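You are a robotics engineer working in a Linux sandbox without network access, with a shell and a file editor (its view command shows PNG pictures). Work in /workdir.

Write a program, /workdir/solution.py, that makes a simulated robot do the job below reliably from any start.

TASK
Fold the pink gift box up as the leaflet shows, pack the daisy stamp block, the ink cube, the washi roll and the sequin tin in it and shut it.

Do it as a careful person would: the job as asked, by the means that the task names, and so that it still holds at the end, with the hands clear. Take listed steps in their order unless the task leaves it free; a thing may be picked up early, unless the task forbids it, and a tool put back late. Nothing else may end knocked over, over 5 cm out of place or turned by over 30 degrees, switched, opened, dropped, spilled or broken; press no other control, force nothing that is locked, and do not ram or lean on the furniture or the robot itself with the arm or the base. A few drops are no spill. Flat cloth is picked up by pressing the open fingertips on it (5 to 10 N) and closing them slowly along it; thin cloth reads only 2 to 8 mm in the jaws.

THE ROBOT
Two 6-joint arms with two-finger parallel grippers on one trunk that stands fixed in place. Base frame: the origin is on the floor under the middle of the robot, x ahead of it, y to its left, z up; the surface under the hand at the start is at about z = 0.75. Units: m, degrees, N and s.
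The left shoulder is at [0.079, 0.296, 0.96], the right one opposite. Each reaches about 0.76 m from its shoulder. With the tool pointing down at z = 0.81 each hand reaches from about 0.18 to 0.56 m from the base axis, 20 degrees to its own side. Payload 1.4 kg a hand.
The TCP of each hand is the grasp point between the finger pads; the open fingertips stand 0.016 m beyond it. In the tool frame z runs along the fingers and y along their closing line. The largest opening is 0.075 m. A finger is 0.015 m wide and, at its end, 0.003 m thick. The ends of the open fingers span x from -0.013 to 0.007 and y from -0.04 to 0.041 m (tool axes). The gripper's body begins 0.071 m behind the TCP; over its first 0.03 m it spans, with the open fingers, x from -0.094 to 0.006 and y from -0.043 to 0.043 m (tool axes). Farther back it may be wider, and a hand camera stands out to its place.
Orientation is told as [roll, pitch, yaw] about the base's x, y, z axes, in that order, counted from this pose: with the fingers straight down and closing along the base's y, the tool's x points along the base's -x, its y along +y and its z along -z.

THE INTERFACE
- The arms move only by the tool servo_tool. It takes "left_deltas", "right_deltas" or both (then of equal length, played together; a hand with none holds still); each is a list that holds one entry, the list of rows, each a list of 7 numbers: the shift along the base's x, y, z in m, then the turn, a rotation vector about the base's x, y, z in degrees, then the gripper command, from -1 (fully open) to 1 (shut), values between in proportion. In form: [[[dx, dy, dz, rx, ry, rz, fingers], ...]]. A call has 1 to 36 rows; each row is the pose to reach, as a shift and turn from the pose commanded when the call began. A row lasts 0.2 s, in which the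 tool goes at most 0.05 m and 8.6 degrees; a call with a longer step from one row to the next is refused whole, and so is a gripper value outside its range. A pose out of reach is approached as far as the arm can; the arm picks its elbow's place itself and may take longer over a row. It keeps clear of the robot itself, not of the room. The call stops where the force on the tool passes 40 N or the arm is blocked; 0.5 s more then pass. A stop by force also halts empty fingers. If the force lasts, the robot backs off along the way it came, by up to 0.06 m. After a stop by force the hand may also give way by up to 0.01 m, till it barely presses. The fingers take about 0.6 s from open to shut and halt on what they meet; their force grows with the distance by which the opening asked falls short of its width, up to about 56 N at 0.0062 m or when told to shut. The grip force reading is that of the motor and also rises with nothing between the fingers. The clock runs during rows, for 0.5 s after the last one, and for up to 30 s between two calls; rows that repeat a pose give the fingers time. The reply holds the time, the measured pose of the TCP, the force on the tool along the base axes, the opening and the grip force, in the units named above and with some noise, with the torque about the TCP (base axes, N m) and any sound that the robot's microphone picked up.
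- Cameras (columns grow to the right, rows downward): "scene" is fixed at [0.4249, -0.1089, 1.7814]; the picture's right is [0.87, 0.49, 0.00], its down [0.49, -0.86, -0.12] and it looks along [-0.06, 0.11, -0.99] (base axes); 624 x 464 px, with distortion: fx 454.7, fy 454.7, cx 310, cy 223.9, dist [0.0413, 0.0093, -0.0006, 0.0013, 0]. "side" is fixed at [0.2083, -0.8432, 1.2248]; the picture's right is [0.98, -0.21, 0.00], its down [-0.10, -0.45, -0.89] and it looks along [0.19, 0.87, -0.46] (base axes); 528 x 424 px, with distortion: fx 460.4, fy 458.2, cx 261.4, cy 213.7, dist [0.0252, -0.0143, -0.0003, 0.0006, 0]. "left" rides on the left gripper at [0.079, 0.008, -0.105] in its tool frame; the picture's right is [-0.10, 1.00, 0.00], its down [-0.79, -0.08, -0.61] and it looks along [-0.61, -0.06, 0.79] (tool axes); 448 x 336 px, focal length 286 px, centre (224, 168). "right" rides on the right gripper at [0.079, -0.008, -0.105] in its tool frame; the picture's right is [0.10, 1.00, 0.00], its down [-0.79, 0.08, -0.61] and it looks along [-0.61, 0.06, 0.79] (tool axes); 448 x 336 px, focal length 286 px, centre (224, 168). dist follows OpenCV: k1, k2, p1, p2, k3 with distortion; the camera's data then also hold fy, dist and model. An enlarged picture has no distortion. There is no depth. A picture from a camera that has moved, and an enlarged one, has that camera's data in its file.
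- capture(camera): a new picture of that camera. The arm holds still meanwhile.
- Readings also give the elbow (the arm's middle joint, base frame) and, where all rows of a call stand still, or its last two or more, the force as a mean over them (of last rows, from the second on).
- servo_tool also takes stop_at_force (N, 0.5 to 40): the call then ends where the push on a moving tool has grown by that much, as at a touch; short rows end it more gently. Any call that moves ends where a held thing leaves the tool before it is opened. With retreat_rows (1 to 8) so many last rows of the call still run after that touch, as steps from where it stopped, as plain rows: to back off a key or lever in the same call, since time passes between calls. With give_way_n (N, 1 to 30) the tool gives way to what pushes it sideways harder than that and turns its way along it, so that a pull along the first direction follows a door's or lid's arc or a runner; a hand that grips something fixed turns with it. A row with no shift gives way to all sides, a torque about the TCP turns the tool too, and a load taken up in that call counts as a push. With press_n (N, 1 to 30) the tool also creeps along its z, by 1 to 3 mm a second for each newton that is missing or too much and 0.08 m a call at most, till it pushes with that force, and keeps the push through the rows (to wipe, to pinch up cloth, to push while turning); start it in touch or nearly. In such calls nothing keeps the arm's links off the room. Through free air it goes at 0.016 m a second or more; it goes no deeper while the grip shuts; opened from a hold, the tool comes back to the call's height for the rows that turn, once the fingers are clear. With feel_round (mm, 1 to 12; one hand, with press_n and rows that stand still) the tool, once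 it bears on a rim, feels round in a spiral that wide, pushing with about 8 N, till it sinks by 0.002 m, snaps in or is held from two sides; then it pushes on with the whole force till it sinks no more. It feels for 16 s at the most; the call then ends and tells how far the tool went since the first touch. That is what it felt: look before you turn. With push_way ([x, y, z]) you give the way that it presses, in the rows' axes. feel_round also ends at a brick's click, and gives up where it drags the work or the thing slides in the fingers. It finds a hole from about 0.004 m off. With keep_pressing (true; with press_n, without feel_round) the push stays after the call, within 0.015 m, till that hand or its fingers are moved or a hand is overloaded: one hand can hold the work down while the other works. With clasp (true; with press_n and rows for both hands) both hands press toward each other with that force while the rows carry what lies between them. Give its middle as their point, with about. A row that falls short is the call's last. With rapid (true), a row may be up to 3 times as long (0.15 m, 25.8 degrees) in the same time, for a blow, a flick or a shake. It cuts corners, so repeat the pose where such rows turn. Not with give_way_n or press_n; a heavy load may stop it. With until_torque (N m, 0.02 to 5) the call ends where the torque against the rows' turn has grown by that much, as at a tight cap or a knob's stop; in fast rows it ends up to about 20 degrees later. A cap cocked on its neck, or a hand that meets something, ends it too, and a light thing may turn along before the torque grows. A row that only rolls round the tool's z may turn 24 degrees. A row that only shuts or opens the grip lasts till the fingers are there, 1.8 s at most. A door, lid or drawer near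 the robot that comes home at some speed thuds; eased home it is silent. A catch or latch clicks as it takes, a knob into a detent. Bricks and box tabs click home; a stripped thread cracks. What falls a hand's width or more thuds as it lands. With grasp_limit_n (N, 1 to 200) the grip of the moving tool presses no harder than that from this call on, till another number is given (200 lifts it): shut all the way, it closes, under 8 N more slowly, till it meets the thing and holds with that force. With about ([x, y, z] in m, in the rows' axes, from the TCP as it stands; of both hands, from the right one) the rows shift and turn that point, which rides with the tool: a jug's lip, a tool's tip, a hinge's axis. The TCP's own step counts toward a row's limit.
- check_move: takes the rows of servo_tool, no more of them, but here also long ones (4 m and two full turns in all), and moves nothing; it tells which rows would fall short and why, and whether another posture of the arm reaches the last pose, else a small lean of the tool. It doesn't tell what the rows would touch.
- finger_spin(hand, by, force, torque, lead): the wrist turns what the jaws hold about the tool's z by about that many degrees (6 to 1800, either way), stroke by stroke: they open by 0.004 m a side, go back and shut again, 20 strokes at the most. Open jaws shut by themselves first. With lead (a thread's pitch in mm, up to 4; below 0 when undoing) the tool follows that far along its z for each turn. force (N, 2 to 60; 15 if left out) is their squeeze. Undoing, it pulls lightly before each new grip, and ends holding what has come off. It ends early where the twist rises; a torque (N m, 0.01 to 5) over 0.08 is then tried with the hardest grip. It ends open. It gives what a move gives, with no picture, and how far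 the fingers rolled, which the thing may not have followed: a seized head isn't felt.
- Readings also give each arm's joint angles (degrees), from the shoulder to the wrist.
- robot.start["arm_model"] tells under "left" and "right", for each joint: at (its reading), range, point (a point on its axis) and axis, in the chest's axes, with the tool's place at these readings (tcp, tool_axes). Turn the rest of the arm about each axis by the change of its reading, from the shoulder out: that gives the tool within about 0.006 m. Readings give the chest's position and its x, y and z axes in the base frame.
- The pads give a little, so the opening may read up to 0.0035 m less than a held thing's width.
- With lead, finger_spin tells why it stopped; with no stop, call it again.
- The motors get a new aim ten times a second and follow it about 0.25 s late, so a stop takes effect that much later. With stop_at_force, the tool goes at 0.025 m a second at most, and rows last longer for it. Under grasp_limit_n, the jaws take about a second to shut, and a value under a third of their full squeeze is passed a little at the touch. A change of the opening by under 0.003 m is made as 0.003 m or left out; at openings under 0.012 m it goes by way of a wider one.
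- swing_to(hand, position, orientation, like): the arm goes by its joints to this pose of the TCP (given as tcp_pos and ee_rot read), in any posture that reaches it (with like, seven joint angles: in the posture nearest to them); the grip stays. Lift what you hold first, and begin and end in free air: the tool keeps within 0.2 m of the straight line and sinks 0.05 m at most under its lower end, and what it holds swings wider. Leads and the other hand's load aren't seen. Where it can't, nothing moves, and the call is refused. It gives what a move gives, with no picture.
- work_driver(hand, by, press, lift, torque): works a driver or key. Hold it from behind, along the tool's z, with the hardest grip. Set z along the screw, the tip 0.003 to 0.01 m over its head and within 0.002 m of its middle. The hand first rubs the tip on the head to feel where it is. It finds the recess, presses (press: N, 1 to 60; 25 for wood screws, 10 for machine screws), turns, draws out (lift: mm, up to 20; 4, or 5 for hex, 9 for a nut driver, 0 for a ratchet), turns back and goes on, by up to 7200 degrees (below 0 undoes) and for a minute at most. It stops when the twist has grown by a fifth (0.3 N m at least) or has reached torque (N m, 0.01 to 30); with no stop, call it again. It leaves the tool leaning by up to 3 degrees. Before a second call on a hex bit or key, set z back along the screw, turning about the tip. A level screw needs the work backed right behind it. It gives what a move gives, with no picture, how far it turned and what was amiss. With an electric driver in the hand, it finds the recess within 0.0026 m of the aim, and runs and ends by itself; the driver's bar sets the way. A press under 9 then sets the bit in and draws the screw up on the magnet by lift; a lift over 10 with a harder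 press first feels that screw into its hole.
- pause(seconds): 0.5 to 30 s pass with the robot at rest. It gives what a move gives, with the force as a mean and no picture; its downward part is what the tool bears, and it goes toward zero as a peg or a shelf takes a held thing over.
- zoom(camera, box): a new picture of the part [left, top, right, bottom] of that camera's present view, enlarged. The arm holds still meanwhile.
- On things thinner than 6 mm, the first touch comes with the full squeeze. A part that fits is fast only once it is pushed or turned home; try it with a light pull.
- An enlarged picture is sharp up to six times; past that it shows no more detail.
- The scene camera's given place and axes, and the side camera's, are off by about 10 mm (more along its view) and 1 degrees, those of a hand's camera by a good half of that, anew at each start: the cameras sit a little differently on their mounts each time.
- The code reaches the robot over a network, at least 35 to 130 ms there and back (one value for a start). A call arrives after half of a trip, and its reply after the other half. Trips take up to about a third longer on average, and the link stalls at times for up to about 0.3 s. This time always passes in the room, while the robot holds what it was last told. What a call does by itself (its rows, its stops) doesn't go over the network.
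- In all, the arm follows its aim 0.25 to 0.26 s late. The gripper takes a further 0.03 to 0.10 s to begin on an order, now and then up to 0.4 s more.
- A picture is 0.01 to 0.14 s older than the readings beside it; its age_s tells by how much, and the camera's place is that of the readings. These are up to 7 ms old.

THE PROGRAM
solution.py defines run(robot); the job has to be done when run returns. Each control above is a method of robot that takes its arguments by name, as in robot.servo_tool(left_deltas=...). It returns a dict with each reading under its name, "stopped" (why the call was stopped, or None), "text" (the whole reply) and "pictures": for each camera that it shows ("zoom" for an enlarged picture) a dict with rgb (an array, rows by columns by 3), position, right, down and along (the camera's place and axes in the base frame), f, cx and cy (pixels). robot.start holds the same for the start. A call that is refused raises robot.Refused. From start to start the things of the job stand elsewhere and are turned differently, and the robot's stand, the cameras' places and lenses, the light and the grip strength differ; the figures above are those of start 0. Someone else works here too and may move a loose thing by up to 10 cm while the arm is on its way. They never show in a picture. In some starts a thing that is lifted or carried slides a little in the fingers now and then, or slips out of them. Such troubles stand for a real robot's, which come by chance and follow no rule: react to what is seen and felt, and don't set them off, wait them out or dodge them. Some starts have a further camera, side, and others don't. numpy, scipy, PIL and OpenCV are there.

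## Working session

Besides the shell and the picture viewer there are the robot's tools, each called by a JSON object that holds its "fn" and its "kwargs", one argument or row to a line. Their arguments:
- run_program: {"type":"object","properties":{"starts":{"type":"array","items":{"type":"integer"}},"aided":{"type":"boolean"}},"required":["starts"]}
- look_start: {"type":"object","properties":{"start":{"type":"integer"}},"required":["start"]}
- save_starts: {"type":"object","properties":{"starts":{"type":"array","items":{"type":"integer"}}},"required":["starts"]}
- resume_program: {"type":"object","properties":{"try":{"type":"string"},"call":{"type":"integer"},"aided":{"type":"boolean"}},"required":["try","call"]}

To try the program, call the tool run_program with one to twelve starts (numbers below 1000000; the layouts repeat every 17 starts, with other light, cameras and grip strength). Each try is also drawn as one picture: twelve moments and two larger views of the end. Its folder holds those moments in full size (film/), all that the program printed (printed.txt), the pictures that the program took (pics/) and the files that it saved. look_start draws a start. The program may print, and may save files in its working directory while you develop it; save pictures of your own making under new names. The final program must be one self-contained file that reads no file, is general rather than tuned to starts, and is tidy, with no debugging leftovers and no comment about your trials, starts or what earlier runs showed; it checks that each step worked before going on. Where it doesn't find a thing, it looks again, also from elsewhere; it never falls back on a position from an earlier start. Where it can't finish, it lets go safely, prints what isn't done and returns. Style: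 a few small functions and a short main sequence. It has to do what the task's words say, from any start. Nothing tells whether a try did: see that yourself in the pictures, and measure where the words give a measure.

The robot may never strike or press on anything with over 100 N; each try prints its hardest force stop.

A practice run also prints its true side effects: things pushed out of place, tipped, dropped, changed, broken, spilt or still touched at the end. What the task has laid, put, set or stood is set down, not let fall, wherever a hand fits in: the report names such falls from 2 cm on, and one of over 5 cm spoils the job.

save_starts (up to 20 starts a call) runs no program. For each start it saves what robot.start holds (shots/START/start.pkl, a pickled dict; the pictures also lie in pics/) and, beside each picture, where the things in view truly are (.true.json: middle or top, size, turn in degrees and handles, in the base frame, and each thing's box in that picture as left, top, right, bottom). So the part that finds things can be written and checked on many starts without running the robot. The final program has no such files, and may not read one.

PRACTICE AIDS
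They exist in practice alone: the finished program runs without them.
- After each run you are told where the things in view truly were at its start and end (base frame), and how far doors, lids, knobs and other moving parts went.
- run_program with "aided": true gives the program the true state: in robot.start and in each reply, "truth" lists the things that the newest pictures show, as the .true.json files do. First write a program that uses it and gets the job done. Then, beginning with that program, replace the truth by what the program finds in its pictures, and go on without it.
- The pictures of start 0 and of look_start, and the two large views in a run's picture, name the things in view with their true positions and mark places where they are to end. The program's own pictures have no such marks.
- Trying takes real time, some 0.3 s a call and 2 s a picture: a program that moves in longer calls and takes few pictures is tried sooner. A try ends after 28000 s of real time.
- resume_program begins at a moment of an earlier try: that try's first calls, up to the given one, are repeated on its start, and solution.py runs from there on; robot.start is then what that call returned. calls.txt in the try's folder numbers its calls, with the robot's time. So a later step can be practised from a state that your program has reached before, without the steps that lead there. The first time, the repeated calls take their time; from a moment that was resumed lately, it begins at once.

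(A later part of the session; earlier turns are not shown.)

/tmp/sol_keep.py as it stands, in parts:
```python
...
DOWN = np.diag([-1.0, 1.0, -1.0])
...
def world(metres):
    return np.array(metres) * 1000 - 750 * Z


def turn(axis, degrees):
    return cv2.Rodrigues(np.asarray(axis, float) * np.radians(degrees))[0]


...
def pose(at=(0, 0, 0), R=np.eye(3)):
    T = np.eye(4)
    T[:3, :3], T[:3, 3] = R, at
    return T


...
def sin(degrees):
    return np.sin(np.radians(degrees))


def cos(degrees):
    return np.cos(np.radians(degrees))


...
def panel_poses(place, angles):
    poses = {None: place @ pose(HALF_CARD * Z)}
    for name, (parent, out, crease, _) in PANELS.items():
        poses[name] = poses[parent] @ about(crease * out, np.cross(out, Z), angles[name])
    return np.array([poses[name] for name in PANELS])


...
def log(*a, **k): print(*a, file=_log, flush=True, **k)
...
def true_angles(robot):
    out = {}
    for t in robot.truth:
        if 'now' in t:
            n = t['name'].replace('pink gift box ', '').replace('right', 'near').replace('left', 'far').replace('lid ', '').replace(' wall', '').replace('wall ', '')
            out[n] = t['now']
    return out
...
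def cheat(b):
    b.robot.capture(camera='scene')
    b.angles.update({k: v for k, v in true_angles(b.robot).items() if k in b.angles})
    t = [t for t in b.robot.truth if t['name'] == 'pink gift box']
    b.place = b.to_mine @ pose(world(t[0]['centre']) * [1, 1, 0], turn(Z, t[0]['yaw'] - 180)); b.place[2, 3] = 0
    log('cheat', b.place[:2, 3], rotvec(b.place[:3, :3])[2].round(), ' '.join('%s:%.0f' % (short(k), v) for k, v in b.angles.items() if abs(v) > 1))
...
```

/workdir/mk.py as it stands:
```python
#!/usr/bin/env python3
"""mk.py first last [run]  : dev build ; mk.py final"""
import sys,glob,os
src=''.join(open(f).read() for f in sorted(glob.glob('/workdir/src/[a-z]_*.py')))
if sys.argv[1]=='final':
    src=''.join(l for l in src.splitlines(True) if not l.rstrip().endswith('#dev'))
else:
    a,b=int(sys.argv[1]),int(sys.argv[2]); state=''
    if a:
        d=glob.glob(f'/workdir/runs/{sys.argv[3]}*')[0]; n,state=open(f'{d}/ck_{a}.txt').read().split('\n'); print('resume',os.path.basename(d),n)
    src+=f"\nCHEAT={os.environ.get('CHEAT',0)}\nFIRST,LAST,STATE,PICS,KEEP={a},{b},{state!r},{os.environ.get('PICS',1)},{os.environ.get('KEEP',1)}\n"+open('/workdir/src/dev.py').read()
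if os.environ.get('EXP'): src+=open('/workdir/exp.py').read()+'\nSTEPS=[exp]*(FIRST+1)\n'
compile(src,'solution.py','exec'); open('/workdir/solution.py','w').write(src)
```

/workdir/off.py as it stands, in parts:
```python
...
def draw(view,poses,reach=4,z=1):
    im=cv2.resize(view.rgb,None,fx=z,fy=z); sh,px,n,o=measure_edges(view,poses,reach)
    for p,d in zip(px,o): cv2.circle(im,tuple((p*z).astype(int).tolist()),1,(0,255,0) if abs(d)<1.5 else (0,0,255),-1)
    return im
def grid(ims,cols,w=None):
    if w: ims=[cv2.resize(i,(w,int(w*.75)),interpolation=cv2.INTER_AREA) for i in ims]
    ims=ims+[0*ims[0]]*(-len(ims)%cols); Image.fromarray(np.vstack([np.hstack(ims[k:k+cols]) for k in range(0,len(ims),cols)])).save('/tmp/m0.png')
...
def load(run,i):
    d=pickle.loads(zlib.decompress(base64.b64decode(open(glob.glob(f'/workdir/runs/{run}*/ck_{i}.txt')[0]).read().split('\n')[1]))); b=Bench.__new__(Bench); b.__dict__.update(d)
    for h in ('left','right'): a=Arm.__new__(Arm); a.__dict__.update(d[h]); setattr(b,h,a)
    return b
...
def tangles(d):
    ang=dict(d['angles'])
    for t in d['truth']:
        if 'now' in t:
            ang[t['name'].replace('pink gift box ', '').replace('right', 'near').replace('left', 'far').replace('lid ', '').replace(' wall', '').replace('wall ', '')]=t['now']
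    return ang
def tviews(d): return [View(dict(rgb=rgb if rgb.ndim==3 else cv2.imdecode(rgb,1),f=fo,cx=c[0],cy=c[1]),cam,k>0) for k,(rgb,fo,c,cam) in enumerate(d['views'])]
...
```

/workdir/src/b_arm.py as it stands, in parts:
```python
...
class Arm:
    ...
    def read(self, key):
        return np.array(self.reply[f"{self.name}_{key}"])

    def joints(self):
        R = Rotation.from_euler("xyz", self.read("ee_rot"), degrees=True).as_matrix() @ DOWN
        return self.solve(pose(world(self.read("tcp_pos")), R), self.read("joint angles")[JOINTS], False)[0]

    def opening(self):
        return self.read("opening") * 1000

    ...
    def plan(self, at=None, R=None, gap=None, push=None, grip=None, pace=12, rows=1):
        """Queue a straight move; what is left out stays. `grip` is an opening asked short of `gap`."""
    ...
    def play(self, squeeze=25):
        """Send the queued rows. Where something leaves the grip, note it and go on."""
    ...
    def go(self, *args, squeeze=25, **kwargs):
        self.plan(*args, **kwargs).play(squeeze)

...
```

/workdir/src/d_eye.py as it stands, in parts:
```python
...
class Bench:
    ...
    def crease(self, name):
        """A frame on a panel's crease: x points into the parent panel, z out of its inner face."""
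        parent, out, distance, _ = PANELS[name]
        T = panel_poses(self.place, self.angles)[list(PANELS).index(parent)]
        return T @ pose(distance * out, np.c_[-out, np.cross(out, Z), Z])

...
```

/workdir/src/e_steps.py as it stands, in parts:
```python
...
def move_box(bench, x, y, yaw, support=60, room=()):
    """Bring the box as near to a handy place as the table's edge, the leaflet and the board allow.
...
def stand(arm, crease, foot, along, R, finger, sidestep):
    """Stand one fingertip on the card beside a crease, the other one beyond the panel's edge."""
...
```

{"fn": "resume_program", "kwargs": {
  "try": "086_start4",
  "call": 333,
  "aided": true
}}

```text
start 4: the program ran to its end; ended at 1316 s after 398 calls; force stops 0; side effects: none; picture: runs/088_start4/film.png
truly, at the start (base frame, m): pink gift box middle [0.431, -0.19, 0.751], turned 141.0 degrees; daisy stamp block middle [0.361, 0.151, 0.768], turned 20.0 degrees; pink gift box inside top [0.43, -0.191, 0.753], turned 141.0 degrees; ink cube middle [0.438, 0.173, 0.768], turned 10.0 degrees; washi roll middle [0.386, 0.065, 0.768], turned -164.0 degrees; sequin tin middle [0.463, 0.087, 0.767], turned 26.0 degrees; order board middle [0.412, 0.119, 0.754], turned 16.0 degrees; pink gift box right side middle [0.338, -0.113, 0.751], turned to 0.0 degrees (shut 90.0, open 0.0); pink gift box right back ear middle [0.268, -0.198, 0.751], turned to 0.0 degrees (shut 90.0, open 0.0); pink gift box right front ear middle [0.41, -0.026, 0.751], turned to -0.0 degrees (shut 90.0, open 0.0); pink gift box back wall middle [0.361, -0.275, 0.751], turned to -0.0 degrees (shut 90.0, open 0.0); pink gift box right lid wing middle [0.206, -0.289, 0.751], turned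 to 0.0 degrees (shut 90.0, open 0.0); pink gift box front wall middle [0.502, -0.104, 0.751], turned to -0.0 degrees (shut 90.0, open 0.0); pink gift box lid middle [0.294, -0.357, 0.751], turned to -0.0 degrees (shut 90.0, open 0.0); pink gift box wall top middle [0.519, -0.083, 0.751], turned to -0.0 degrees (shut 90.0, open 0.0); pink gift box inner wall middle [0.536, -0.062, 0.751], turned to -0.0 degrees (shut 90.0, open 0.0)
truly, at the end (base frame, m): pink gift box middle [0.385, -0.162, 0.752], turned -179.0 degrees; daisy stamp block middle [0.361, 0.151, 0.768], turned 20.0 degrees; pink gift box inside top [0.385, -0.164, 0.753], turned -179.0 degrees; ink cube middle [0.438, 0.173, 0.768], turned 10.0 degrees; washi roll middle [0.386, 0.065, 0.768], turned -164.0 degrees; sequin tin middle [0.463, 0.087, 0.767], turned 26.0 degrees; pink gift box left lid wing middle [0.499, -0.38, 0.752], turned to -0.0 degrees (shut 90.0, open 0.0); pink gift box lid middle [0.388, -0.379, 0.752], turned to 0.0 degrees (shut 90.0, open 0.0); pink gift box lid flap middle [0.389, -0.48, 0.752], turned to 0.1 degrees (shut 90.0, open 0.0); pink gift box left back ear middle [0.456, -0.246, 0.776], turned to 86.9 degrees (shut 90.0, open 0.0); pink gift box back wall middle [0.387, -0.273, 0.752], turned to -0.0 degrees (shut 90.0, open 0.0); pink gift box right lid wing middle [0.278, -0.383, 0.752], turned to 0.1 degrees (shut 90.0, open 0.0); pink gift box right back ear middle [0.316, -0.247, 0.776], turned to 88.4 degrees (shut 90.0, open 0.0); pink gift box left side middle [0.482, -0.161, 0.776], turned to 89.9 degrees (shut 90.0, open 0.0); pink gift box right side middle [0.288, -0.164, 0.776], turned to 88.7 degrees (shut 90.0, open 0.0); gift box leaflet middle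 [0.719, -0.179, 0.883], turned -98.0 degrees
truly, parts that move: pink gift box right side turns from 90 (shut) to 0 (open) degrees: 0 at the start, 0 to 88.7 on the way, 88.7 at the end; pink gift box right back ear turns from 90 (shut) to 0 (open) degrees: 0 at the start, 0 to 88.6 on the way, 88.4 at the end; pink gift box right front ear turns from 90 (shut) to 0 (open) degrees: -0 at the start, -0 to -0 on the way, -0 at the end; pink gift box back wall turns from 90 (shut) to 0 (open) degrees: -0 at the start, -0.1 to -0 on the way, -0 at the end; pink gift box right lid wing turns from 90 (shut) to 0 (open) degrees: 0 at the start, 0 to 0.1 on the way, 0.1 at the end; pink gift box front wall turns from 90 (shut) to 0 (open) degrees: -0 at the start, -0 to 89.5 on the way, 89.5 at the end; pink gift box lid turns from 90 (shut) to 0 (open) degrees: -0 at the start, -0 to -0 on the way, 0 at the end; pink gift box wall top turns from 90 (shut) to 0 (open) degrees: -0 at the start, -0 to 80.5 on the way, 80.5 at the end
```

```bash
cd /workdir && cat runs/088_start4/log.txt | tr -s ' ' | grep -v ^cheat | cut -c1-140
```

```text
goal 358 -150 0
 look#1 [ 357. -154.] 0.4 sc 235 off [ 1 0 1 -1 0] 
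{} a0 0.0 [-1.6 -3.1 0.6] [-0.1 3.3 0.4] o70.9/14 o70.3/11 fw 10.4 slip 0.6
{'weight': -0.1} a0 -0.0 [-0.5 -3.4 0.6] [0.3 4.2 0.2] o70.9/11 o70.3/16 fw 12.1 slip 0.9
{'squeeze': 21} a0 -0.0 [-0.5 -3.1 0.9] [0.2 4. 0.5] o71.9/17 o71.3/20 fw 11.7 slip 0.7
{'short_': 20} a0 -0.0 [-0.8 -3.1 1.2] [1. 4. 0.6] o71.9/14 o71.6/10 fw 11.8 slip 0.7
{'rows': 8} a0 -0.0 [-0.5 -3.1 0.8] [0.3 3.7 0.2] o71.3/14 o70.6/11 fw 11.2 slip 0.6
{'lean_': -2} a0 -0.0 [-3.2 -2.9 -0.5] [-1.8 3.4 -0.4] o71.9/12 o71.3/9 fw 10.8 slip 0.4
{'dspin': -3} a0 -0.0 [-1.2 -3.1 -3.8] [-0.6 4. -3. ] o72.9/9 o66.7/0 fw 0.2 slip 8.1
{} a0 -0.0 [-1.4 -3.1 -0.6] [-0. 3.2 -0.5] o71.9/11 o71.6/9 fw 10.7 slip 0.5
{'weight': -0.1} a0 -0.0 [-0.6 -3.2 0.6] [0.8 3.5 0.1] o70.9/13 o70.6/11 fw 11.0 slip 0.6
{'squeeze': 21} a0 -0.0 [-1. -3.1 0.7] [0.2 3.9 0.6] o71.6/18 o70.9/20 fw 11.7 slip 0.6
{'short_': 20} a0 -0.0 [-0.3 -3.1 1.2] [0.3 3. 0.6] o74.2/12 o73.6/10 fw 11.3 slip 0.0
{'rows': 8} a0 -0.0 [-0.3 -3.1 1. ] [0.3 3.7 0.5] o69.6/14 o69.0/12 fw 11.0 slip 0.6
{'lean_': -2} a0 -0.0 [-2.7 -1.9 0.1] [-2.5 4.5 0.1] o56.4/0 o47.2/0 fw 0.1 slip 5.2
{'dspin': -3} a0 -0.0 [-0.7 -3.2 -1.6] [ 0.6 3.7 -2.4] o69.6/13 o69.0/11 fw 11.2 slip 0.5
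{} a0 -0.0 [-0.4 -3.3 -0.5] [ 0.5 3.3 -0.8] o67.7/14 o67.3/11 fw 10.4 slip 0.5
{'weight': -0.1} a0 -0.0 [-1. -1.9 0. ] [ 0.4 4.4 -0.1] o56.8/0 o49.2/0 fw 0.1 slip 5.3
{'squeeze': 21} a0 -0.0 [-1.7 -3.4 -0.7] [ 0. 4.2 -0.6] o69.3/19 o68.6/21 fw 12.3 slip 0.6
{'short_': 20} a0 -0.0 [-0.7 -3.1 0.9] [0.5 3.6 0.4] o72.3/13 o71.6/10 fw 11.3 slip 0.5
{'rows': 8} a0 -0.0 [-0.5 -3.2 0.2] [ 0.3 3.7 -0.2] o71.3/12 o70.6/10 fw 11.3 slip 0.7
{'lean_': -2} a0 -0.0 [-2.6 -3.1 -0.1] [-2.3 3.6 -0.1] o70.0/12 o69.6/10 fw 11.0 slip 0.5
{'dspin': -3} a0 -0.0 [-0.3 -3.3 -2.9] [ 0.7 3.7 -3.2] o66.3/13 o66.0/11 fw 10.7 slip 0.6
== done 4 exp call 731 sim 1316 real 603
```

```bash
cd /workdir && cat > exp.py <<'E'
def trial(bench, weight=0.3, squeeze=15, step=4, push=22, foot=30, short_=8, fixed=0):
    name, length, along, spin = "far wing", 39.7, 225, 90
    arm, inner = bench.right, -1
    def tilted(d): return turn(Y, d) @ turn(Z, spin) @ DOWN
    def span(tilt): return foot * cos(tilt) + np.sqrt(length ** 2 - (foot * sin(tilt)) ** 2)
    foot = stand(arm, bench.crease(name), foot, along, tilted(-2.8), inner, 0)
    a0 = true_angles(bench.robot)[name]
    arm.finger = weight * inner
    arm.go(push=-push * Z)
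    arm.go(grip=foot + length - 16, rows=4, squeeze=squeeze)
    arm.q, arm.gap, arm.finger = arm.joints(), arm.opening(), inner
    o0, f0 = arm.opening(), arm.read('grasp_force')
    for tilt in np.arange(step, 24.1, step):
        arm.plan(R=tilted(tilt), gap=span(tilt), grip=span(0) - 16 if fixed else span(tilt) - short_, pace=2.6 * step if step < 4 else 12)
    arm.play(squeeze=squeeze)
    a = true_angles(bench.robot)[name]
    log('  a0', a0, 'span %.1f o%.1f/%.0f o%.1f/%.0f' % (span(0), o0, f0, arm.opening(), arm.read('grasp_force')), 'fw', a)
    arm.go(gap=75, push=-8 * Z)
    arm.plan(push=0 * Z).plan((foot, along, 30), tilted(0)).plan((15, along, 30), gap=10).plan((15, along, 8)).plan(gap=50).go((15, along, 6))
    arm.finger = 0
    arm.go((-10, along, 3), push=-20 * Z, rows=15)
    arm.plan(push=0 * Z).go((-10, along, 20))
    cheat(bench)
def exp(b):
    move_box(b, 380, -150, 0, support=75, room=[(150, -225, 0)])
    for k in range(3):
        for v in ({}, {}, dict(fixed=1), dict(squeeze=21), dict(step=2), dict(step=1), dict(foot=22)):
            log(v, end=' '); trial(b, **v)
E
EXP=1 ./mk.py 4 4 086_start4
```

```text
resume 086_start4 333
```

{"fn": "resume_program", "kwargs": {
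  "try": "086_start4",
  "call": 333,
  "aided": true
}}

```text
start 4: the program ran to its end; ended at 898 s after 109 calls; force stops 1, the hardest at 41 N; side effects: none; picture: runs/089_start4/film.png
truly, at the start (base frame, m): pink gift box middle [0.431, -0.19, 0.751], turned 141.0 degrees; daisy stamp block middle [0.361, 0.151, 0.768], turned 20.0 degrees; pink gift box inside top [0.43, -0.191, 0.753], turned 141.0 degrees; ink cube middle [0.438, 0.173, 0.768], turned 10.0 degrees; washi roll middle [0.386, 0.065, 0.768], turned -164.0 degrees; sequin tin middle [0.463, 0.087, 0.767], turned 26.0 degrees; order board middle [0.412, 0.119, 0.754], turned 16.0 degrees; pink gift box right side middle [0.338, -0.113, 0.751], turned to 0.0 degrees (shut 90.0, open 0.0); pink gift box right back ear middle [0.268, -0.198, 0.751], turned to 0.0 degrees (shut 90.0, open 0.0); pink gift box right front ear middle [0.41, -0.026, 0.751], turned to -0.0 degrees (shut 90.0, open 0.0); pink gift box back wall middle [0.361, -0.275, 0.751], turned to -0.0 degrees (shut 90.0, open 0.0); pink gift box right lid wing middle [0.206, -0.289, 0.751], turned to 0.0 degrees (shut 90.0, open 0.0); pink gift box front wall middle [0.502, -0.104, 0.751], turned to -0.0 degrees (shut 90.0, open 0.0); pink gift box lid middle [0.294, -0.357, 0.751], turned to -0.0 degrees (shut 90.0, open 0.0); pink gift box wall top middle [0.519, -0.083, 0.751], turned to -0.0 degrees (shut 90.0, open 0.0); pink gift box inner wall middle [0.536, -0.062, 0.751], turned to -0.0 degrees (shut 90.0, open 0.0)
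truly, at the end (base frame, m): pink gift box middle [0.383, -0.167, 0.752], turned -177.0 degrees; daisy stamp block middle [0.361, 0.151, 0.768], turned 20.0 degrees; pink gift box inside top [0.383, -0.169, 0.753], turned -177.0 degrees; ink cube middle [0.438, 0.173, 0.768], turned 10.0 degrees; washi roll middle [0.386, 0.065, 0.768], turned -164.0 degrees; sequin tin middle [0.463, 0.087, 0.767], turned 26.0 degrees; pink gift box left lid wing middle [0.506, -0.38, 0.755], turned to 9.9 degrees (shut 90.0, open 0.0); pink gift box lid middle [0.396, -0.383, 0.751], turned to 0.0 degrees (shut 90.0, open 0.0); pink gift box lid flap middle [0.402, -0.484, 0.752], turned to 0.1 degrees (shut 90.0, open 0.0); pink gift box left back ear middle [0.457, -0.248, 0.775], turned to 87.0 degrees (shut 90.0, open 0.0); pink gift box back wall middle [0.39, -0.278, 0.752], turned to -0.0 degrees (shut 90.0, open 0.0); pink gift box right lid wing middle [0.286, -0.393, 0.751], turned to 0.0 degrees (shut 90.0, open 0.0); pink gift box right back ear middle [0.318, -0.255, 0.776], turned to 88.5 degrees (shut 90.0, open 0.0); pink gift box left side middle [0.479, -0.161, 0.776], turned to 89.9 degrees (shut 90.0, open 0.0); pink gift box right side middle [0.286, -0.173, 0.776], turned to 88.7 degrees (shut 90.0, open 0.0); gift box leaflet middle [0.719, -0.179, 0.883], turned -98.0 degrees
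truly, parts that move: pink gift box right side turns from 90 (shut) to 0 (open) degrees: 0 at the start, 0 to 88.7 on the way, 88.7 at the end; pink gift box right back ear turns from 90 (shut) to 0 (open) degrees: 0 at the start, 0 to 88.6 on the way, 88.5 at the end; pink gift box right front ear turns from 90 (shut) to 0 (open) degrees: -0 at the start, -0 to -0 on the way, -0 at the end; pink gift box back wall turns from 90 (shut) to 0 (open) degrees: -0 at the start, -0.1 to -0 on the way, -0 at the end; pink gift box right lid wing turns from 90 (shut) to 0 (open) degrees: 0 at the start, 0 to 0 on the way, 0 at the end; pink gift box front wall turns from 90 (shut) to 0 (open) degrees: -0 at the start, -0 to 89.5 on the way, 89.5 at the end; pink gift box lid turns from 90 (shut) to 0 (open) degrees: -0 at the start, -0.1 to -0 on the way, 0 at the end; pink gift box wall top turns from 90 (shut) to 0 (open) degrees: -0 at the start, -0 to 80.5 on the way, 80.5 at the end
```

```bash
cd /workdir && cat runs/089_start4/log.txt | tr -s ' ' | grep -v ^cheat | cut -c1-140
```

```text
goal 358 -150 0
 look#1 [ 356. -154.] 0.3 sc 228 off [ 1 0 1 -1 0] 
{} a0 0.0 span 69.1 o68.6/14 o56.8/0 fw 0.1
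{} a0 -0.0 span 70.0 o72.9/15 o58.7/0 fw 0.1
{'fixed': 1} a0 -0.0 span 70.2 o72.3/14 o54.8/0 fw 0.1
{'squeeze': 21} a0 -0.0 span 69.2 o71.9/21 o56.8/0 fw 12.2
{'step': 2} a0 7.4 span 68.2 o69.3/14 o57.8/4 fw 53.2
{'step': 1} TEXT ['stopped in row 6 (right hand): the force on the tool passed its limit at 41 N (the readings are from after the stop); the
FAILED exp Stuck('the right arm was held up') 
```

```bash
cd /workdir; ls runs/083_start4/*.pkl | wc -l; ls runs/086*/*.pkl | wc -l; python3 - <<'E'
exec(open('/workdir/off.py').read())
ims=[]
for f in ['086_start4/look_020','086_start4/look_009','086_start13/look_017','086_start1/look_027']:
    d=pickle.load(open(f'runs/{f}.pkl','rb')); print(f,d['name'],tangles(d).get(d['name']))
    V=tviews(d)
    t=[t for t in d['truth'] if t['name']=='pink gift box'][0]
    P=d['to_mine']@pose(world(t['centre'])-1.5*Z,turn(Z,t['yaw']-180))
    for v in V: ims.append(draw(v,inv(v.camera)@panel_poses(P,tangles(d)),6,z=1))
grid(ims,4,480)
E
```

```text
22
158
086_start4/look_020 far front ear 87.3
086_start4/look_009 far side 85.6
086_start13/look_017 near front ear 84.9
086_start1/look_027 far wing 37.3
```

View /tmp/m0.png

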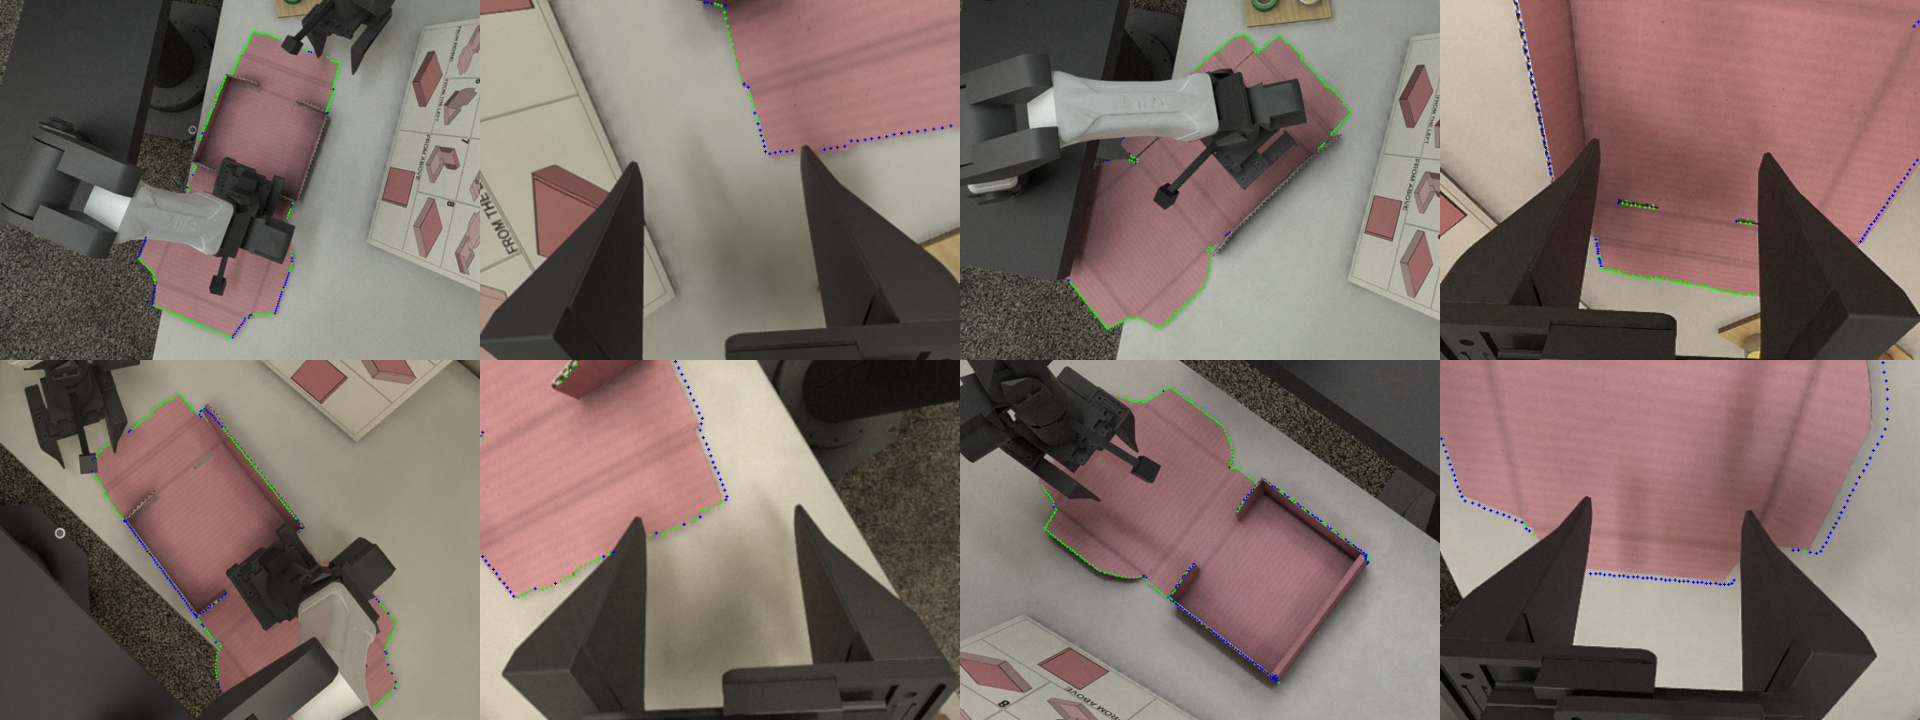

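```bash
cd /workdir && sed -n '/done 0/,$p' runs/086_start8/log.txt | tr -s ' ' | cut -c1-130; grep room runs/086_start8/log.txt; for s in 11 3 1; do echo START $s; sed -n '/done 2/,/front [0-9]/p' runs/086_start$s/log.txt | tr -s ' ' | sed 's/Ty[-0-9.]* //' | cut -c1-150 | grep -v TEXT; done
```

```text
== done 0 prepare call 41 sim 103 real 77
goal 335 -229 -1
hold r [ -2 -60 3] e [-2 0 1] F [ 2 -1 21] Ty0.1 o3/0 box [0 0 0 0 0] 
dragged [ -6. -0. -16.] r [ -1 -59 3] e [13 1 0] F [ 8 -1 15] Ty-0.0 o2/0 box [0 0 0 0 0] 
 look#3 [ 346. -230.] -0.8 sc 450 off [1 0 1 0 0] 
hold r [ -3 -59 3] e [-2 0 1] F [ 1 0 22] Ty-0.0 o4/0 box [1 0 0 0 0] 
dragged [ -6. -0. -16.] r [ -3 -57 3] e [10 2 1] F [ 7 -2 16] Ty-0.0 o4/0 box [0 0 0 0 0] 
 look#4 [ 346. -230.] -0.8 sc 443 off [0 0 1 0 0] 
hold r [ -2 -60 3] e [-1 0 1] F [ 0 0 20] Ty0.0 o6/0 box [0 0 0 0 0] 
dragged [ -6. -0. -16.] r [ -2 -59 3] e [10 2 0] F [ 6 -1 16] Ty-0.1 o5/0 box [0 0 0 0 0] 
 look#5 [ 346. -230.] -0.9 sc 449 off [0 0 1 0 0] 
hold r [ -3 -62 3] e [-2 -1 1] F [ 0 -1 20] Ty0.1 o6/0 box [0 0 0 0 0] 
dragged [ -5. -0. -16.] r [ -2 -60 3] e [9 1 1] F [ 7 -1 15] Ty-0.0 o5/0 box [0 0 0 0 0] 
 look#6 [ 345. -230.] -0.9 sc 442 off [1 0 1 0 0] 
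hold r [ -6 -60 3] e [-2 0 1] F [ 1 0 20] Ty0.0 o5/0 box [1 0 0 0 0] 
dragged [ -5. -0. -16.] r [ -6 -57 3] e [9 2 1] F [ 7 0 16] Ty0.0 o5/0 box [0 0 0 0 0] 
 look#7 [ 345. -230.] -0.9 sc 444 off [0 0 1 0 0] 
FAILED fold_sides Stuck('the box could not be slid into reach') 
room 156 495 1286 [359.6  98.9] [376  -8]
START 11
== done 2 fold_ears call 285 sim 615 real 609
clamp r [ 17 -26 -1] e [ 0 -1 4] F [-1 3 25] o70/9 box [0 1 1 0 0] ffe:87 fs:86 nfe:83 ns:86
roll r [ 8 -25 1] e [-9 0 5] F [-4 1 24] o54/5 box [0 1 1 0 0] inner:16 top:44
 look#21 [ 391. -222.] -11.2 sc 291 off [-1 -1 1 0 0] top 22(16.4)
hold r [-23 -38 4] e [-2 2 0] F [ 0 0 28] o5/0 box [-1 -1 0 0 0] top:16
under l [-16 176 7] e [ 4 11 0] F [-5 6 6] o0/41 box [-1 -1 0 0 0] inner:2
0 l [-17 176 10] e [ 3 14 -6] F [-2 8 0] o0/42 box [-1 -1 0 0 0] inner:3 top:19
45 l [-24 126 65] e [-4 -4 0] F [ 1 3 -1] o0/41 box [-1 -1 0 0 0] front:44 inner:8 top:31
90 l [-18 69 83] e [ 2 -4 7] F [-1 2 2] o50/0 box [-1 -1 0 0 0] ffe:90 front:89 nfe:90 ns:84 top:29
(149, [-1, -2, -5]) l [-17 55 74] e [ 3 -2 3] F [-1 3 6] o54/1 box [-1 -1 0 0 0] ffe:92 front:91 inner:13 nfe:94 top:49
(181, [-2, -2, -5]) l [-17 49 54] e [ 3 -1 2] F [0 4 6] o48/2 box [-1 -1 0 0 0] ffe:95 fs:88 nfe:98 ns:89 top:83
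(213, [-1, -2, -4]) l [-27 50 29] e [-7 -3 -6] F [-2 4 3] o36/2 box [-1 -1 0 0 0] ffe:91 fs:91 inner:36 nfe:91 ns:90 top:98
IK short left 4 [ 55.8 68.5 41. 54.7 105.2 41.8]
upright l [-27 87 17] e [-6 -2 -6] F [-4 2 2] o25/3 box [-1 -1 0 0 0] ffe:90 inner:57
low l [-26 88 16] e [-6 0 6] F [-3 1 18] o24/9 box [-1 -1 0 0 0] inner:60 nfe:90
squeezed l [-25 83 16] e [-5 -5 6] F [ 1 -1 2] o19/25 box [-1 -1 0 0 0] front:89 inner:80 ns:89 top:84
drawn l [-24 84 18] e [-4 -4 -2] F [-2 2 17] o17/10 box [-1 -1 0 0 0] inner:89 top:79
low l [-24 83 15] e [-4 -5 5] F [-2 1 15] o18/8 box [-1 -1 0 0 0] 
squeezed l [-26 88 10] e [-6 0 0] F [-1 -1 6] o9/32 box [-1 -1 0 0 0] front:90 inner:109 top:71
drawn l [-16 88 35] e [ 4 0 15] F [-1 0 28] o9/33 box [-1 -1 0 0 0] inner:110 top:70
low l [-15 87 37] e [ 5 -1 27] F [-2 2 24] o9/34 box [-1 -2 0 0 0] 
squeezed l [-17 87 36] e [ 3 -1 26] F [-6 4 11] o9/39 box [-1 -2 0 0 0] 
drawn l [-16 89 33] e [ 4 1 13] F [-1 1 32] o9/34 box [-1 -2 0 0 0] 
 look#22 [ 391. -222.] -11.2 sc 332 off [-1 0 1 0 0] front 54(52.4)
START 3
== done 2 fold_ears call 262 sim 578 real 546
clamp r [ 21 -30 1] e [ 1 -1 4] F [ 1 2 27] o73/10 box [0 1 1 0 0] ffe:78 fs:67 nfe:86 ns:85
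roll r [ 11 -28 1] e [-9 1 5] F [-4 0 24] o53/0 box [ 0 -2 1 0 0] inner:1 top:20
 look#19 [ 413. -251.] -11.0 sc 234 off [0 0 1 0 0] top 17(19.9)
hold r [-23 -37 5] e [-3 2 0] F [ 0 0 30] o4/0 box [0 0 0 0 0] 
under l [-22 179 -1] e [-2 14 -8] F [-2 4 2] o0/40 box [0 0 0 0 0] 
0 l [-16 161 22] e [ 4 -1 7] F [-1 3 -1] o0/39 box [0 0 0 0 0] front:6 inner:10 top:38
45 l [-24 127 66] e [-4 -3 2] F [-1 3 -1] o0/39 box [0 0 0 0 0] front:46 inner:9
90 l [-18 70 80] e [ 2 -2 4] F [-1 3 3] o50/1 box [0 0 0 0 0] ffe:91 front:83 nfe:88 top:37
(149, [-2, -2, -3]) l [-19 54 73] e [ 1 -3 2] F [-1 3 4] o53/1 box [-1 0 0 0 0] ffe:106 fs:70 front:91 inner:11 nfe:93 top:44
(181, [-2, -2, -5]) l [-17 48 59] e [ 3 -2 7] F [-1 5 8] o48/2 box [-1 0 0 0 0] ffe:115 fs:80 inner:14 nfe:107 ns:84 top:62
(213, [-1, -4, -11]) l [-14 48 50] e [ 6 -5 14] F [-1 6 16] o39/8 box [-1 -1 0 0 0] fs:90 inner:24 nfe:110 ns:90 top:74
IK short left 3 [53.8 68.2 41. 48.8 98.5 42.9]
IK short left 6 [ 54.3 68.4 41. 49. 100.3 42.7]
IK short left 8 [ 54.8 68.5 41. 49.2 102. 42.6]
IK short left 11 [ 55.4 68.7 41. 49.4 103.8 42.3]
upright l [-13 80 46] e [ 10 -11 23] F [-3 2 8] o36/5 box [-1 -1 0 0 0] fs:92 inner:29 nfe:108 ns:91
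low l [-12 77 47] e [ 9 -11 37] F [-6 6 23] o36/4 box [-1 -1 0 0 0] nfe:107
squeezed l [-11 77 46] e [ 9 -11 36] F [-1 2 8] o32/25 box [-1 -1 0 0 0] ffe:112 inner:36 nfe:100 top:70
drawn l [-10 82 38] e [10 -6 18] F [-2 2 22] o15/9 box [-1 -1 0 0 0] ffe:90 fs:90 inner:58 nfe:90 top:98
low l [-11 80 34] e [ 9 -8 24] F [-2 2 19] o17/8 box [-1 -1 0 0 0] 
squeezed l [-12 83 32] e [ 8 -5 22] F [-4 4 11] o16/28 box [-1 -1 0 0 0] inner:59
drawn l [-14 85 35] e [ 6 -3 15] F [-3 2 28] o13/15 box [-1 -1 0 0 0] front:89 inner:64 top:96
low l [-11 81 31] e [ 9 -7 21] F [-2 1 20] o17/9 box [-1 -1 0 0 0] 
squeezed l [-13 83 28] e [ 7 -5 18] F [-4 5 10] o16/41 box [-1 -1 0 0 0] inner:66 top:94
drawn l [-13 83 26] e [ 7 -5 6] F [ 1 -1 31] o15/25 box [-1 -1 0 0 0] inner:76 top:88
 look#20 [ 411. -250.] -10.5 sc 323 off [ 1 -1 1 0 0] front 54(52.5)
START 1
== done 2 fold_ears call 280 sim 656 real 637
clamp r [ 19 -29 3] e [ 2 -2 4] F [ 1 2 28] o70/14 box [-1 2 1 0 0] ffe:86 fs:84
roll r [ 10 -30 4] e [-6 -3 6] F [ 0 0 28] o55/1 box [-1 0 1 0 0] inner:14 top:47
 look#22 [ 376. -217.] -11.7 sc 349 off [-1 1 1 0 0] top 17(18.6)
hold r [-24 -38 7] e [-5 2 1] F [ 0 0 31] o4/0 box [-1 1 0 0 0] top:19
under l [-18 177 4] e [ 2 13 -3] F [-5 7 4] o0/40 box [-1 1 0 0 0] inner:1
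0 l [-15 162 18] e [5 0 3] F [1 4 0] o0/40 box [-1 1 0 0 0] front:5 inner:8 top:35
45 l [-24 128 66] e [-4 -2 1] F [ 0 4 -3] o0/41 box [-1 1 0 0 0] front:45 inner:7
90 l [-17 69 83] e [ 3 -4 7] F [-1 2 4] o50/1 box [-1 1 0 0 0] ffe:89 front:86 nfe:89
(149, [-1, -2, -5]) l [-20 56 70] e [ 0 0 -1] F [0 3 6] o56/1 box [-1 1 0 0 0] ffe:95 front:91 inner:12 nfe:92 top:51
(181, [-2, -3, -5]) l [-20 50 52] e [0 0 0] F [0 4 6] o47/1 box [-1 1 0 0 0] ffe:98 fs:88 inner:13 nfe:95 ns:88 top:82
(213, [-1, -2, -4]) l [-26 52 32] e [-6 -1 -3] F [-1 4 3] o38/2 box [-1 1 0 0 0] ffe:92 fs:90 inner:26 nfe:92 ns:91 top:98
upright l [-25 88 21] e [-5 0 -3] F [-3 2 3] o25/6 box [-1 1 0 0 0] ffe:91 inner:53 nfe:91
low l [-24 87 13] e [-4 -1 3] F [-2 2 17] o25/8 box [-1 1 0 0 0] inner:59 nfe:90 top:97
squeezed l [-23 86 14] e [-3 -2 4] F [ 1 -2 2] o16/21 box [-1 1 0 0 0] ffe:90 fs:89 inner:94 ns:89 top:75
drawn l [-22 85 16] e [-2 -3 -4] F [-2 1 16] o16/10 box [-1 1 0 0 0] front:89 inner:92 top:77
low l [-21 84 16] e [-1 -4 6] F [-1 1 17] o16/10 box [-1 1 0 0 0] 
squeezed l [-23 90 14] e [-3 2 4] F [-3 2 8] o9/30 box [-1 1 0 0 0] front:90 inner:109 top:72
drawn l [-18 87 26] e [ 2 -1 6] F [-2 2 24] o11/17 box [-1 1 0 0 0] inner:104 top:70
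low l [-18 86 8] e [ 2 -2 -2] F [ 1 0 14] o11/8 box [-1 1 0 0 0] inner:108
squeezed l [-20 88 4] e [ 0 0 -6] F [0 0 4] o9/34 box [-1 1 0 0 0] inner:109 top:72
drawn l [-19 88 27] e [1 0 7] F [-1 -1 32] o9/36 box [-1 1 0 0 0] inner:103 top:77
 look#23 [ 374. -216.] -11.5 sc 311 off [1 0 1 0 0] front 94(89.5)
```

```bash
cd /workdir && for s in 1 3 4 8 11 13; do grep -E "mount|cal |^blank" runs/086_start$s/log.txt | tr -s ' ' | cut -c1-190; echo; done; sed -n '/done 6/,$p' runs/086_start13/log.txt | tr -s ' ' | sed 's/Ty[-0-9.]* //' | cut -c1-150; sed -n '/done 6/,$p' runs/086_start1/log.txt | tr -s ' ' | sed 's/Ty[-0-9.]* //' | cut -c1-150; grep -A4 -E "^ear.* l \[1" runs/086_start3/log.txt | tr -s ' '; grep -A3 "look#20" runs/086_start3/log.txt | tr -s ' '
```

```text
blank [ 386.8 -132.9] [-23.9 22.6 -1.5 -1.2 0.7 3.7 1. 1.5 -0.1] 406.5
mount [ 2.5 5.3 -5.7 -0.1]
411.0 639.5 744.0 822.5 944.0 1162.0 cal right [-0.4 -0.2 0.8 -1.1 -2. -0.8 -0.1 -0.2 -0. 0.1 0.1 0. -1.8 -2.4 7. -0. -0.9 -0.4 -0.1 -0.1 -0. -0.4 0.4 0.1]
mount [-1.5 1.7 7.2 0.2]
615.0 784.5 987.5 1138.5 1242.0 1400.5 cal left [ 0.6 -0.1 0.5 0.3 2.5 2.8 -0.1 -0.2 0.2 0.2 0.3 0.1 1.5 -2.4 7.5 0. -0.5 -0.6 -0.1 -0. -0. -0.2 0.6 -0. ]

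blank [ 553.5 -214.3] [ 6. -0.3 -1. -0.2 1.7 25.6 0.2 0.4 -0. ] 418.0
mount [-8.1 5.1 5.3 0.3]
364.0 550.5 673.0 779.0 929.0 1074.5 cal right [-0.4 -0.4 0.2 3. -0.6 -1.4 -0. -0.1 -0.1 0. 0.3 0.1 17.1 -3.2 2. -0. -1.4 0.2 -0. -0. -0. -0.4 -0.5 0. ]
mount [-0.2 -4. -8.3 -0.3]
566.5 751.5 954.5 1218.0 1342.5 1542.5 cal left [ 0. 0.2 2. -1.4 0.1 -0.3 -0.5 -0.4 1.4 0.2 -0.2 -0.2 4.7 -6.6 10.5 -0. -1.7 0. 0.2 0.3 0.1 0.5 -0.1 -0.2]

blank [ 416.1 -182.9] [-5.3 12.6 0.8 -0.2 1.3 16. 0.7 0.2 -0. ] 366.0
mount [-1.8 -0.8 2.6 0.2]
440.0 648.5 765.5 861.0 1012.5 1140.0 cal right [ 0.7 -0.4 0.1 -4.6 0. -5.6 -0.1 0.1 0.2 0.3 -0.1 -0. -30.2 6.4 6.5 -0.2 -0.3 -0.4 0. 0.1 0.1 0. 0. -0.2]
mount [-0.2 0.4 7. 0.9]
434.0 577.5 633.5 793.0 960.5 1203.0 cal left [-0.2 -0.9 1. 2.3 -0.1 0.2 -0.2 -0.2 -0.1 0.2 0.3 -0. -4.2 5.1 2.6 0.3 -0.7 0.2 -0.2 0.2 0.1 -0.4 -0. -0.2]

blank [ 349.1 -229.4] [ 5.1 -13.4 -0.7 0.6 0.2 5.1 -0. -0.7 0. ] 408.0
mount [ 4. 2.6 -2.7 -1. ]
434.5 672.5 794.5 912.0 1064.5 1332.0 cal right [ -0. -0.1 0.9 -0.9 -2.9 -1.1 0. 0.1 0.2 0.2 0.1 0. -11.6 -8.2 8. -0.1 -1.3 -0.1 -0. -0.2 -0. -0. -0.1 0.1]
mount [-2.3 -0.1 5.6 -0.4]
617.5 733.0 998.0 1118.0 1302.5 1553.5 cal left [ 0.3 -0. 0.6 -1.8 0.5 1.6 -0.3 0.2 0.3 0.4 0.1 0.1 -21.3 -0.9 12.4 -0.2 -0.7 0.4 0.2 0. 0.1 -0.1 -0.7 -0. ]

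blank [ 487.7 -290.2] [31.2 24.8 0. 0.4 3.7 26.7 1.6 -0.2 0. ] 395.0
mount [-0.4 -1.6 7. -0.2]
439.0 639.0 765.0 862.0 1015.5 1255.0 cal right [-0.2 -0.4 1.1 3.8 1.2 -2.1 0.1 -0.2 -0.2 -0.2 0.4 0.1 25.1 16. 3.7 -0.1 -1.4 0. -0.2 -0.4 0.1 0.4 0.9 0.3]
mount [ 4.1 -5.3 -2.4 -0. ]
688.0 886.0 1129.5 1300.0 1645.0 1823.5 cal left [ 0.2 -0.2 0. -3.3 -0.4 0.6 -0.3 -0.1 -0.3 0.6 0.1 -0. -8.8 10.3 9.2 0.1 -0.6 -0.2 0.1 0. 0.1 0.2 0. -0. ]

blank [453.1 -82.9] [17.4 0.7 -1.1 -0.5 1. 10.1 0.5 0.9 -0.1] 415.0
mount [-5. 0.4 10.3 0.5]
345.5 576.0 708.5 804.5 879.0 1080.0 cal right [-0.7 -1.2 0.5 -3.6 -2.4 -4. -0. 0.1 0. 0.5 0.2 -0. -6.7 4. 4. 0. -0.7 -1.1 -0.1 -0.2 0.1 -0.2 0.1 0.1]
mount [ 3.4 1.2 -1.7 -0.5]
438.5 583.0 666.0 862.5 1054.5 1315.5 cal left [ 0.7 -0.5 0.1 -3.2 1.7 -4.5 -0.2 0.2 0.1 0.1 0.2 0.1 -3.9 -1.4 9. -0.3 -0.9 -0.5 0.2 0.1 0.1 -0.4 -0.7 0. ]

== done 6 pack_things call 573 sim 1200 real 1189
 look#34 [ 381. -162.] -1.0 sc 217 off [-3 8 0 0 0] back 32(33.4)
WRONG place
hold l [ 2 78 55] e [ 3 -2 3] F [ 0 -2 13] o41/5 box [0 0 0 0 0] 
IK short right 2 [-44.9 51.5 73.2 85. 39.6 -42.3]
30 r [ 0 -39 138] e [ 0 -1 0] F [ 1 -3 0] o0/0 box [ 0 30 4 3 2] back:90 inner:94 lid:10 top:85
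60 r [ 0 0 101] e [0 1 0] F [ 1 -3 2] o0/0 box [ 3 31 12 4 8] lid:55 nbe:90
TEXT ['stopped in row 3 (left hand): the held thing left the tool; the commanded pose is now the measured one']
horn l [-6 79 34] e [ -6 9 -11] F [-7 11 10] o34/8 box [ 7 17 13 4 8] flap:68 lid:62
70 r [ 4 2 96] e [ 4 -5 11] F [ -5 -15 16] o0/0 box [ 9 16 10 5 6] flap:65 nbe:93
TEXT ['stopped in row 4 (left hand): the held thing left the tool; the commanded pose is now the measured one']
levered l [-2 92 29] e [ -2 17 -13] F [-1 5 0] o17/0 box [14 25 0 6 0] back:89 flap:107 inner:93 lid:70 top:86
76 r [ 5 22 81] e [ 5 12 5] F [0 0 3] o0/0 box [11 21 0 6 0] back:88 flap:102 lid:76
84 r [ 4 24 67] e [ 4 12 5] F [ 0 -2 6] o0/0 box [10 20 1 6 0] back:87 flap:109 lid:86
pressed r [ 4 28 63] e [ 4 14 11] F [-2 -4 13] o0/0 box [10 21 0 6 0] back:90 flap:94
 look#35 [ 390. -135.] 4.9 sc 188 off [0 4 0 0 0] lid 84(85.8)
FAILED shut_lid Stuck('the lid does not stay shut') 
== done 6 pack_things call 633 sim 1404 real 1399
 look#37 [ 372. -154.] -2.1 sc 251 off [0 1 0 0 0] back 32(32.4)
touch [ 3.5 77.7 48. ] [-0. 82. 38.] [-1.4 0.1 2.7]
hold l [ 5 73 51] e [ 1 -4 3] F [ 1 -2 11] o41/5 box [0 1 1 0 0] 
30 r [ 0 -38 138] e [0 0 1] F [ 2 -2 0] o0/11 box [0 1 1 0 0] back:90 lid:29
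60 r [ -1 -1 101] e [-1 0 0] F [ 0 -1 2] o0/12 box [0 2 1 0 0] lid:60
horn l [-2 71 45] e [-2 0 1] F [0 0 2] o33/0 box [0 2 0 0 0] 
70 r [-1 5 91] e [-1 -2 5] F [-2 -6 9] o0/12 box [0 2 0 0 0] lid:67
TEXT ['stopped in row 4 (left hand): the held thing left the tool; the commanded pose is now the measured one']
levered l [ 2 82 40] e [ 2 7 -2] F [-2 3 0] o18/0 box [5 7 0 1 0] flap:99 inner:97 lid:69 top:82
76 r [ 5 11 83] e [5 1 7] F [-2 -3 7] o0/12 box [5 7 0 1 0] back:88 lid:74
84 r [ 5 13 65] e [5 0 3] F [ 0 -1 5] o0/11 box [5 7 0 1 0] back:87 flap:110 lid:87
pressed r [ 2 13 52] e [ 2 -1 0] F [1 0 4] o0/12 box [5 9 0 1 0] flap:85 lid:95
 look#38 [ 381. -147.] -1.0 sc 187 off [-3 2 0 0 0] lid 90(94.8)
WRONG lid
== done 7 shut_lid call 696 sim 1518 real 1563
ear [-41. -12. 75.] l [139 132 15] e [ 0 0 -1] F [-1 0 -1] Ty-0.0 o11/0 box [0 1 1 0 0] 
swept l [73 56 16] e [1 0 0] F [-4 4 1] Ty-0.1 o46/23 box [0 1 0 0 0] ffe:132 fs:62
 look#18 [ 413. -246.] -11.3 sc 172 off [0 1 1 0 0] ffe 75(78.5)
WRONG far front ear
== done 2 fold_ears call 262 sim 578 real 546
 look#20 [ 411. -250.] -10.5 sc 323 off [ 1 -1 1 0 0] front 54(52.5)
hold r [-23 -37 4] e [-3 3 0] F [ 2 -2 29] Ty-0.0 o3/0 box [ 1 -1 0 0 0] ffe:83 fs:84 front:52 inner:43 nfe:86 ns:86 top:57
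under l [-22 167 7] e [-2 3 0] F [-2 1 2] Ty-0.0 o0/33 box [1 0 0 0 0] 
0 l [-11 157 28] e [ 9 -4 13] F [ 1 0 -1] Ty0.0 o0/33 box [1 0 0 0 0] 
```

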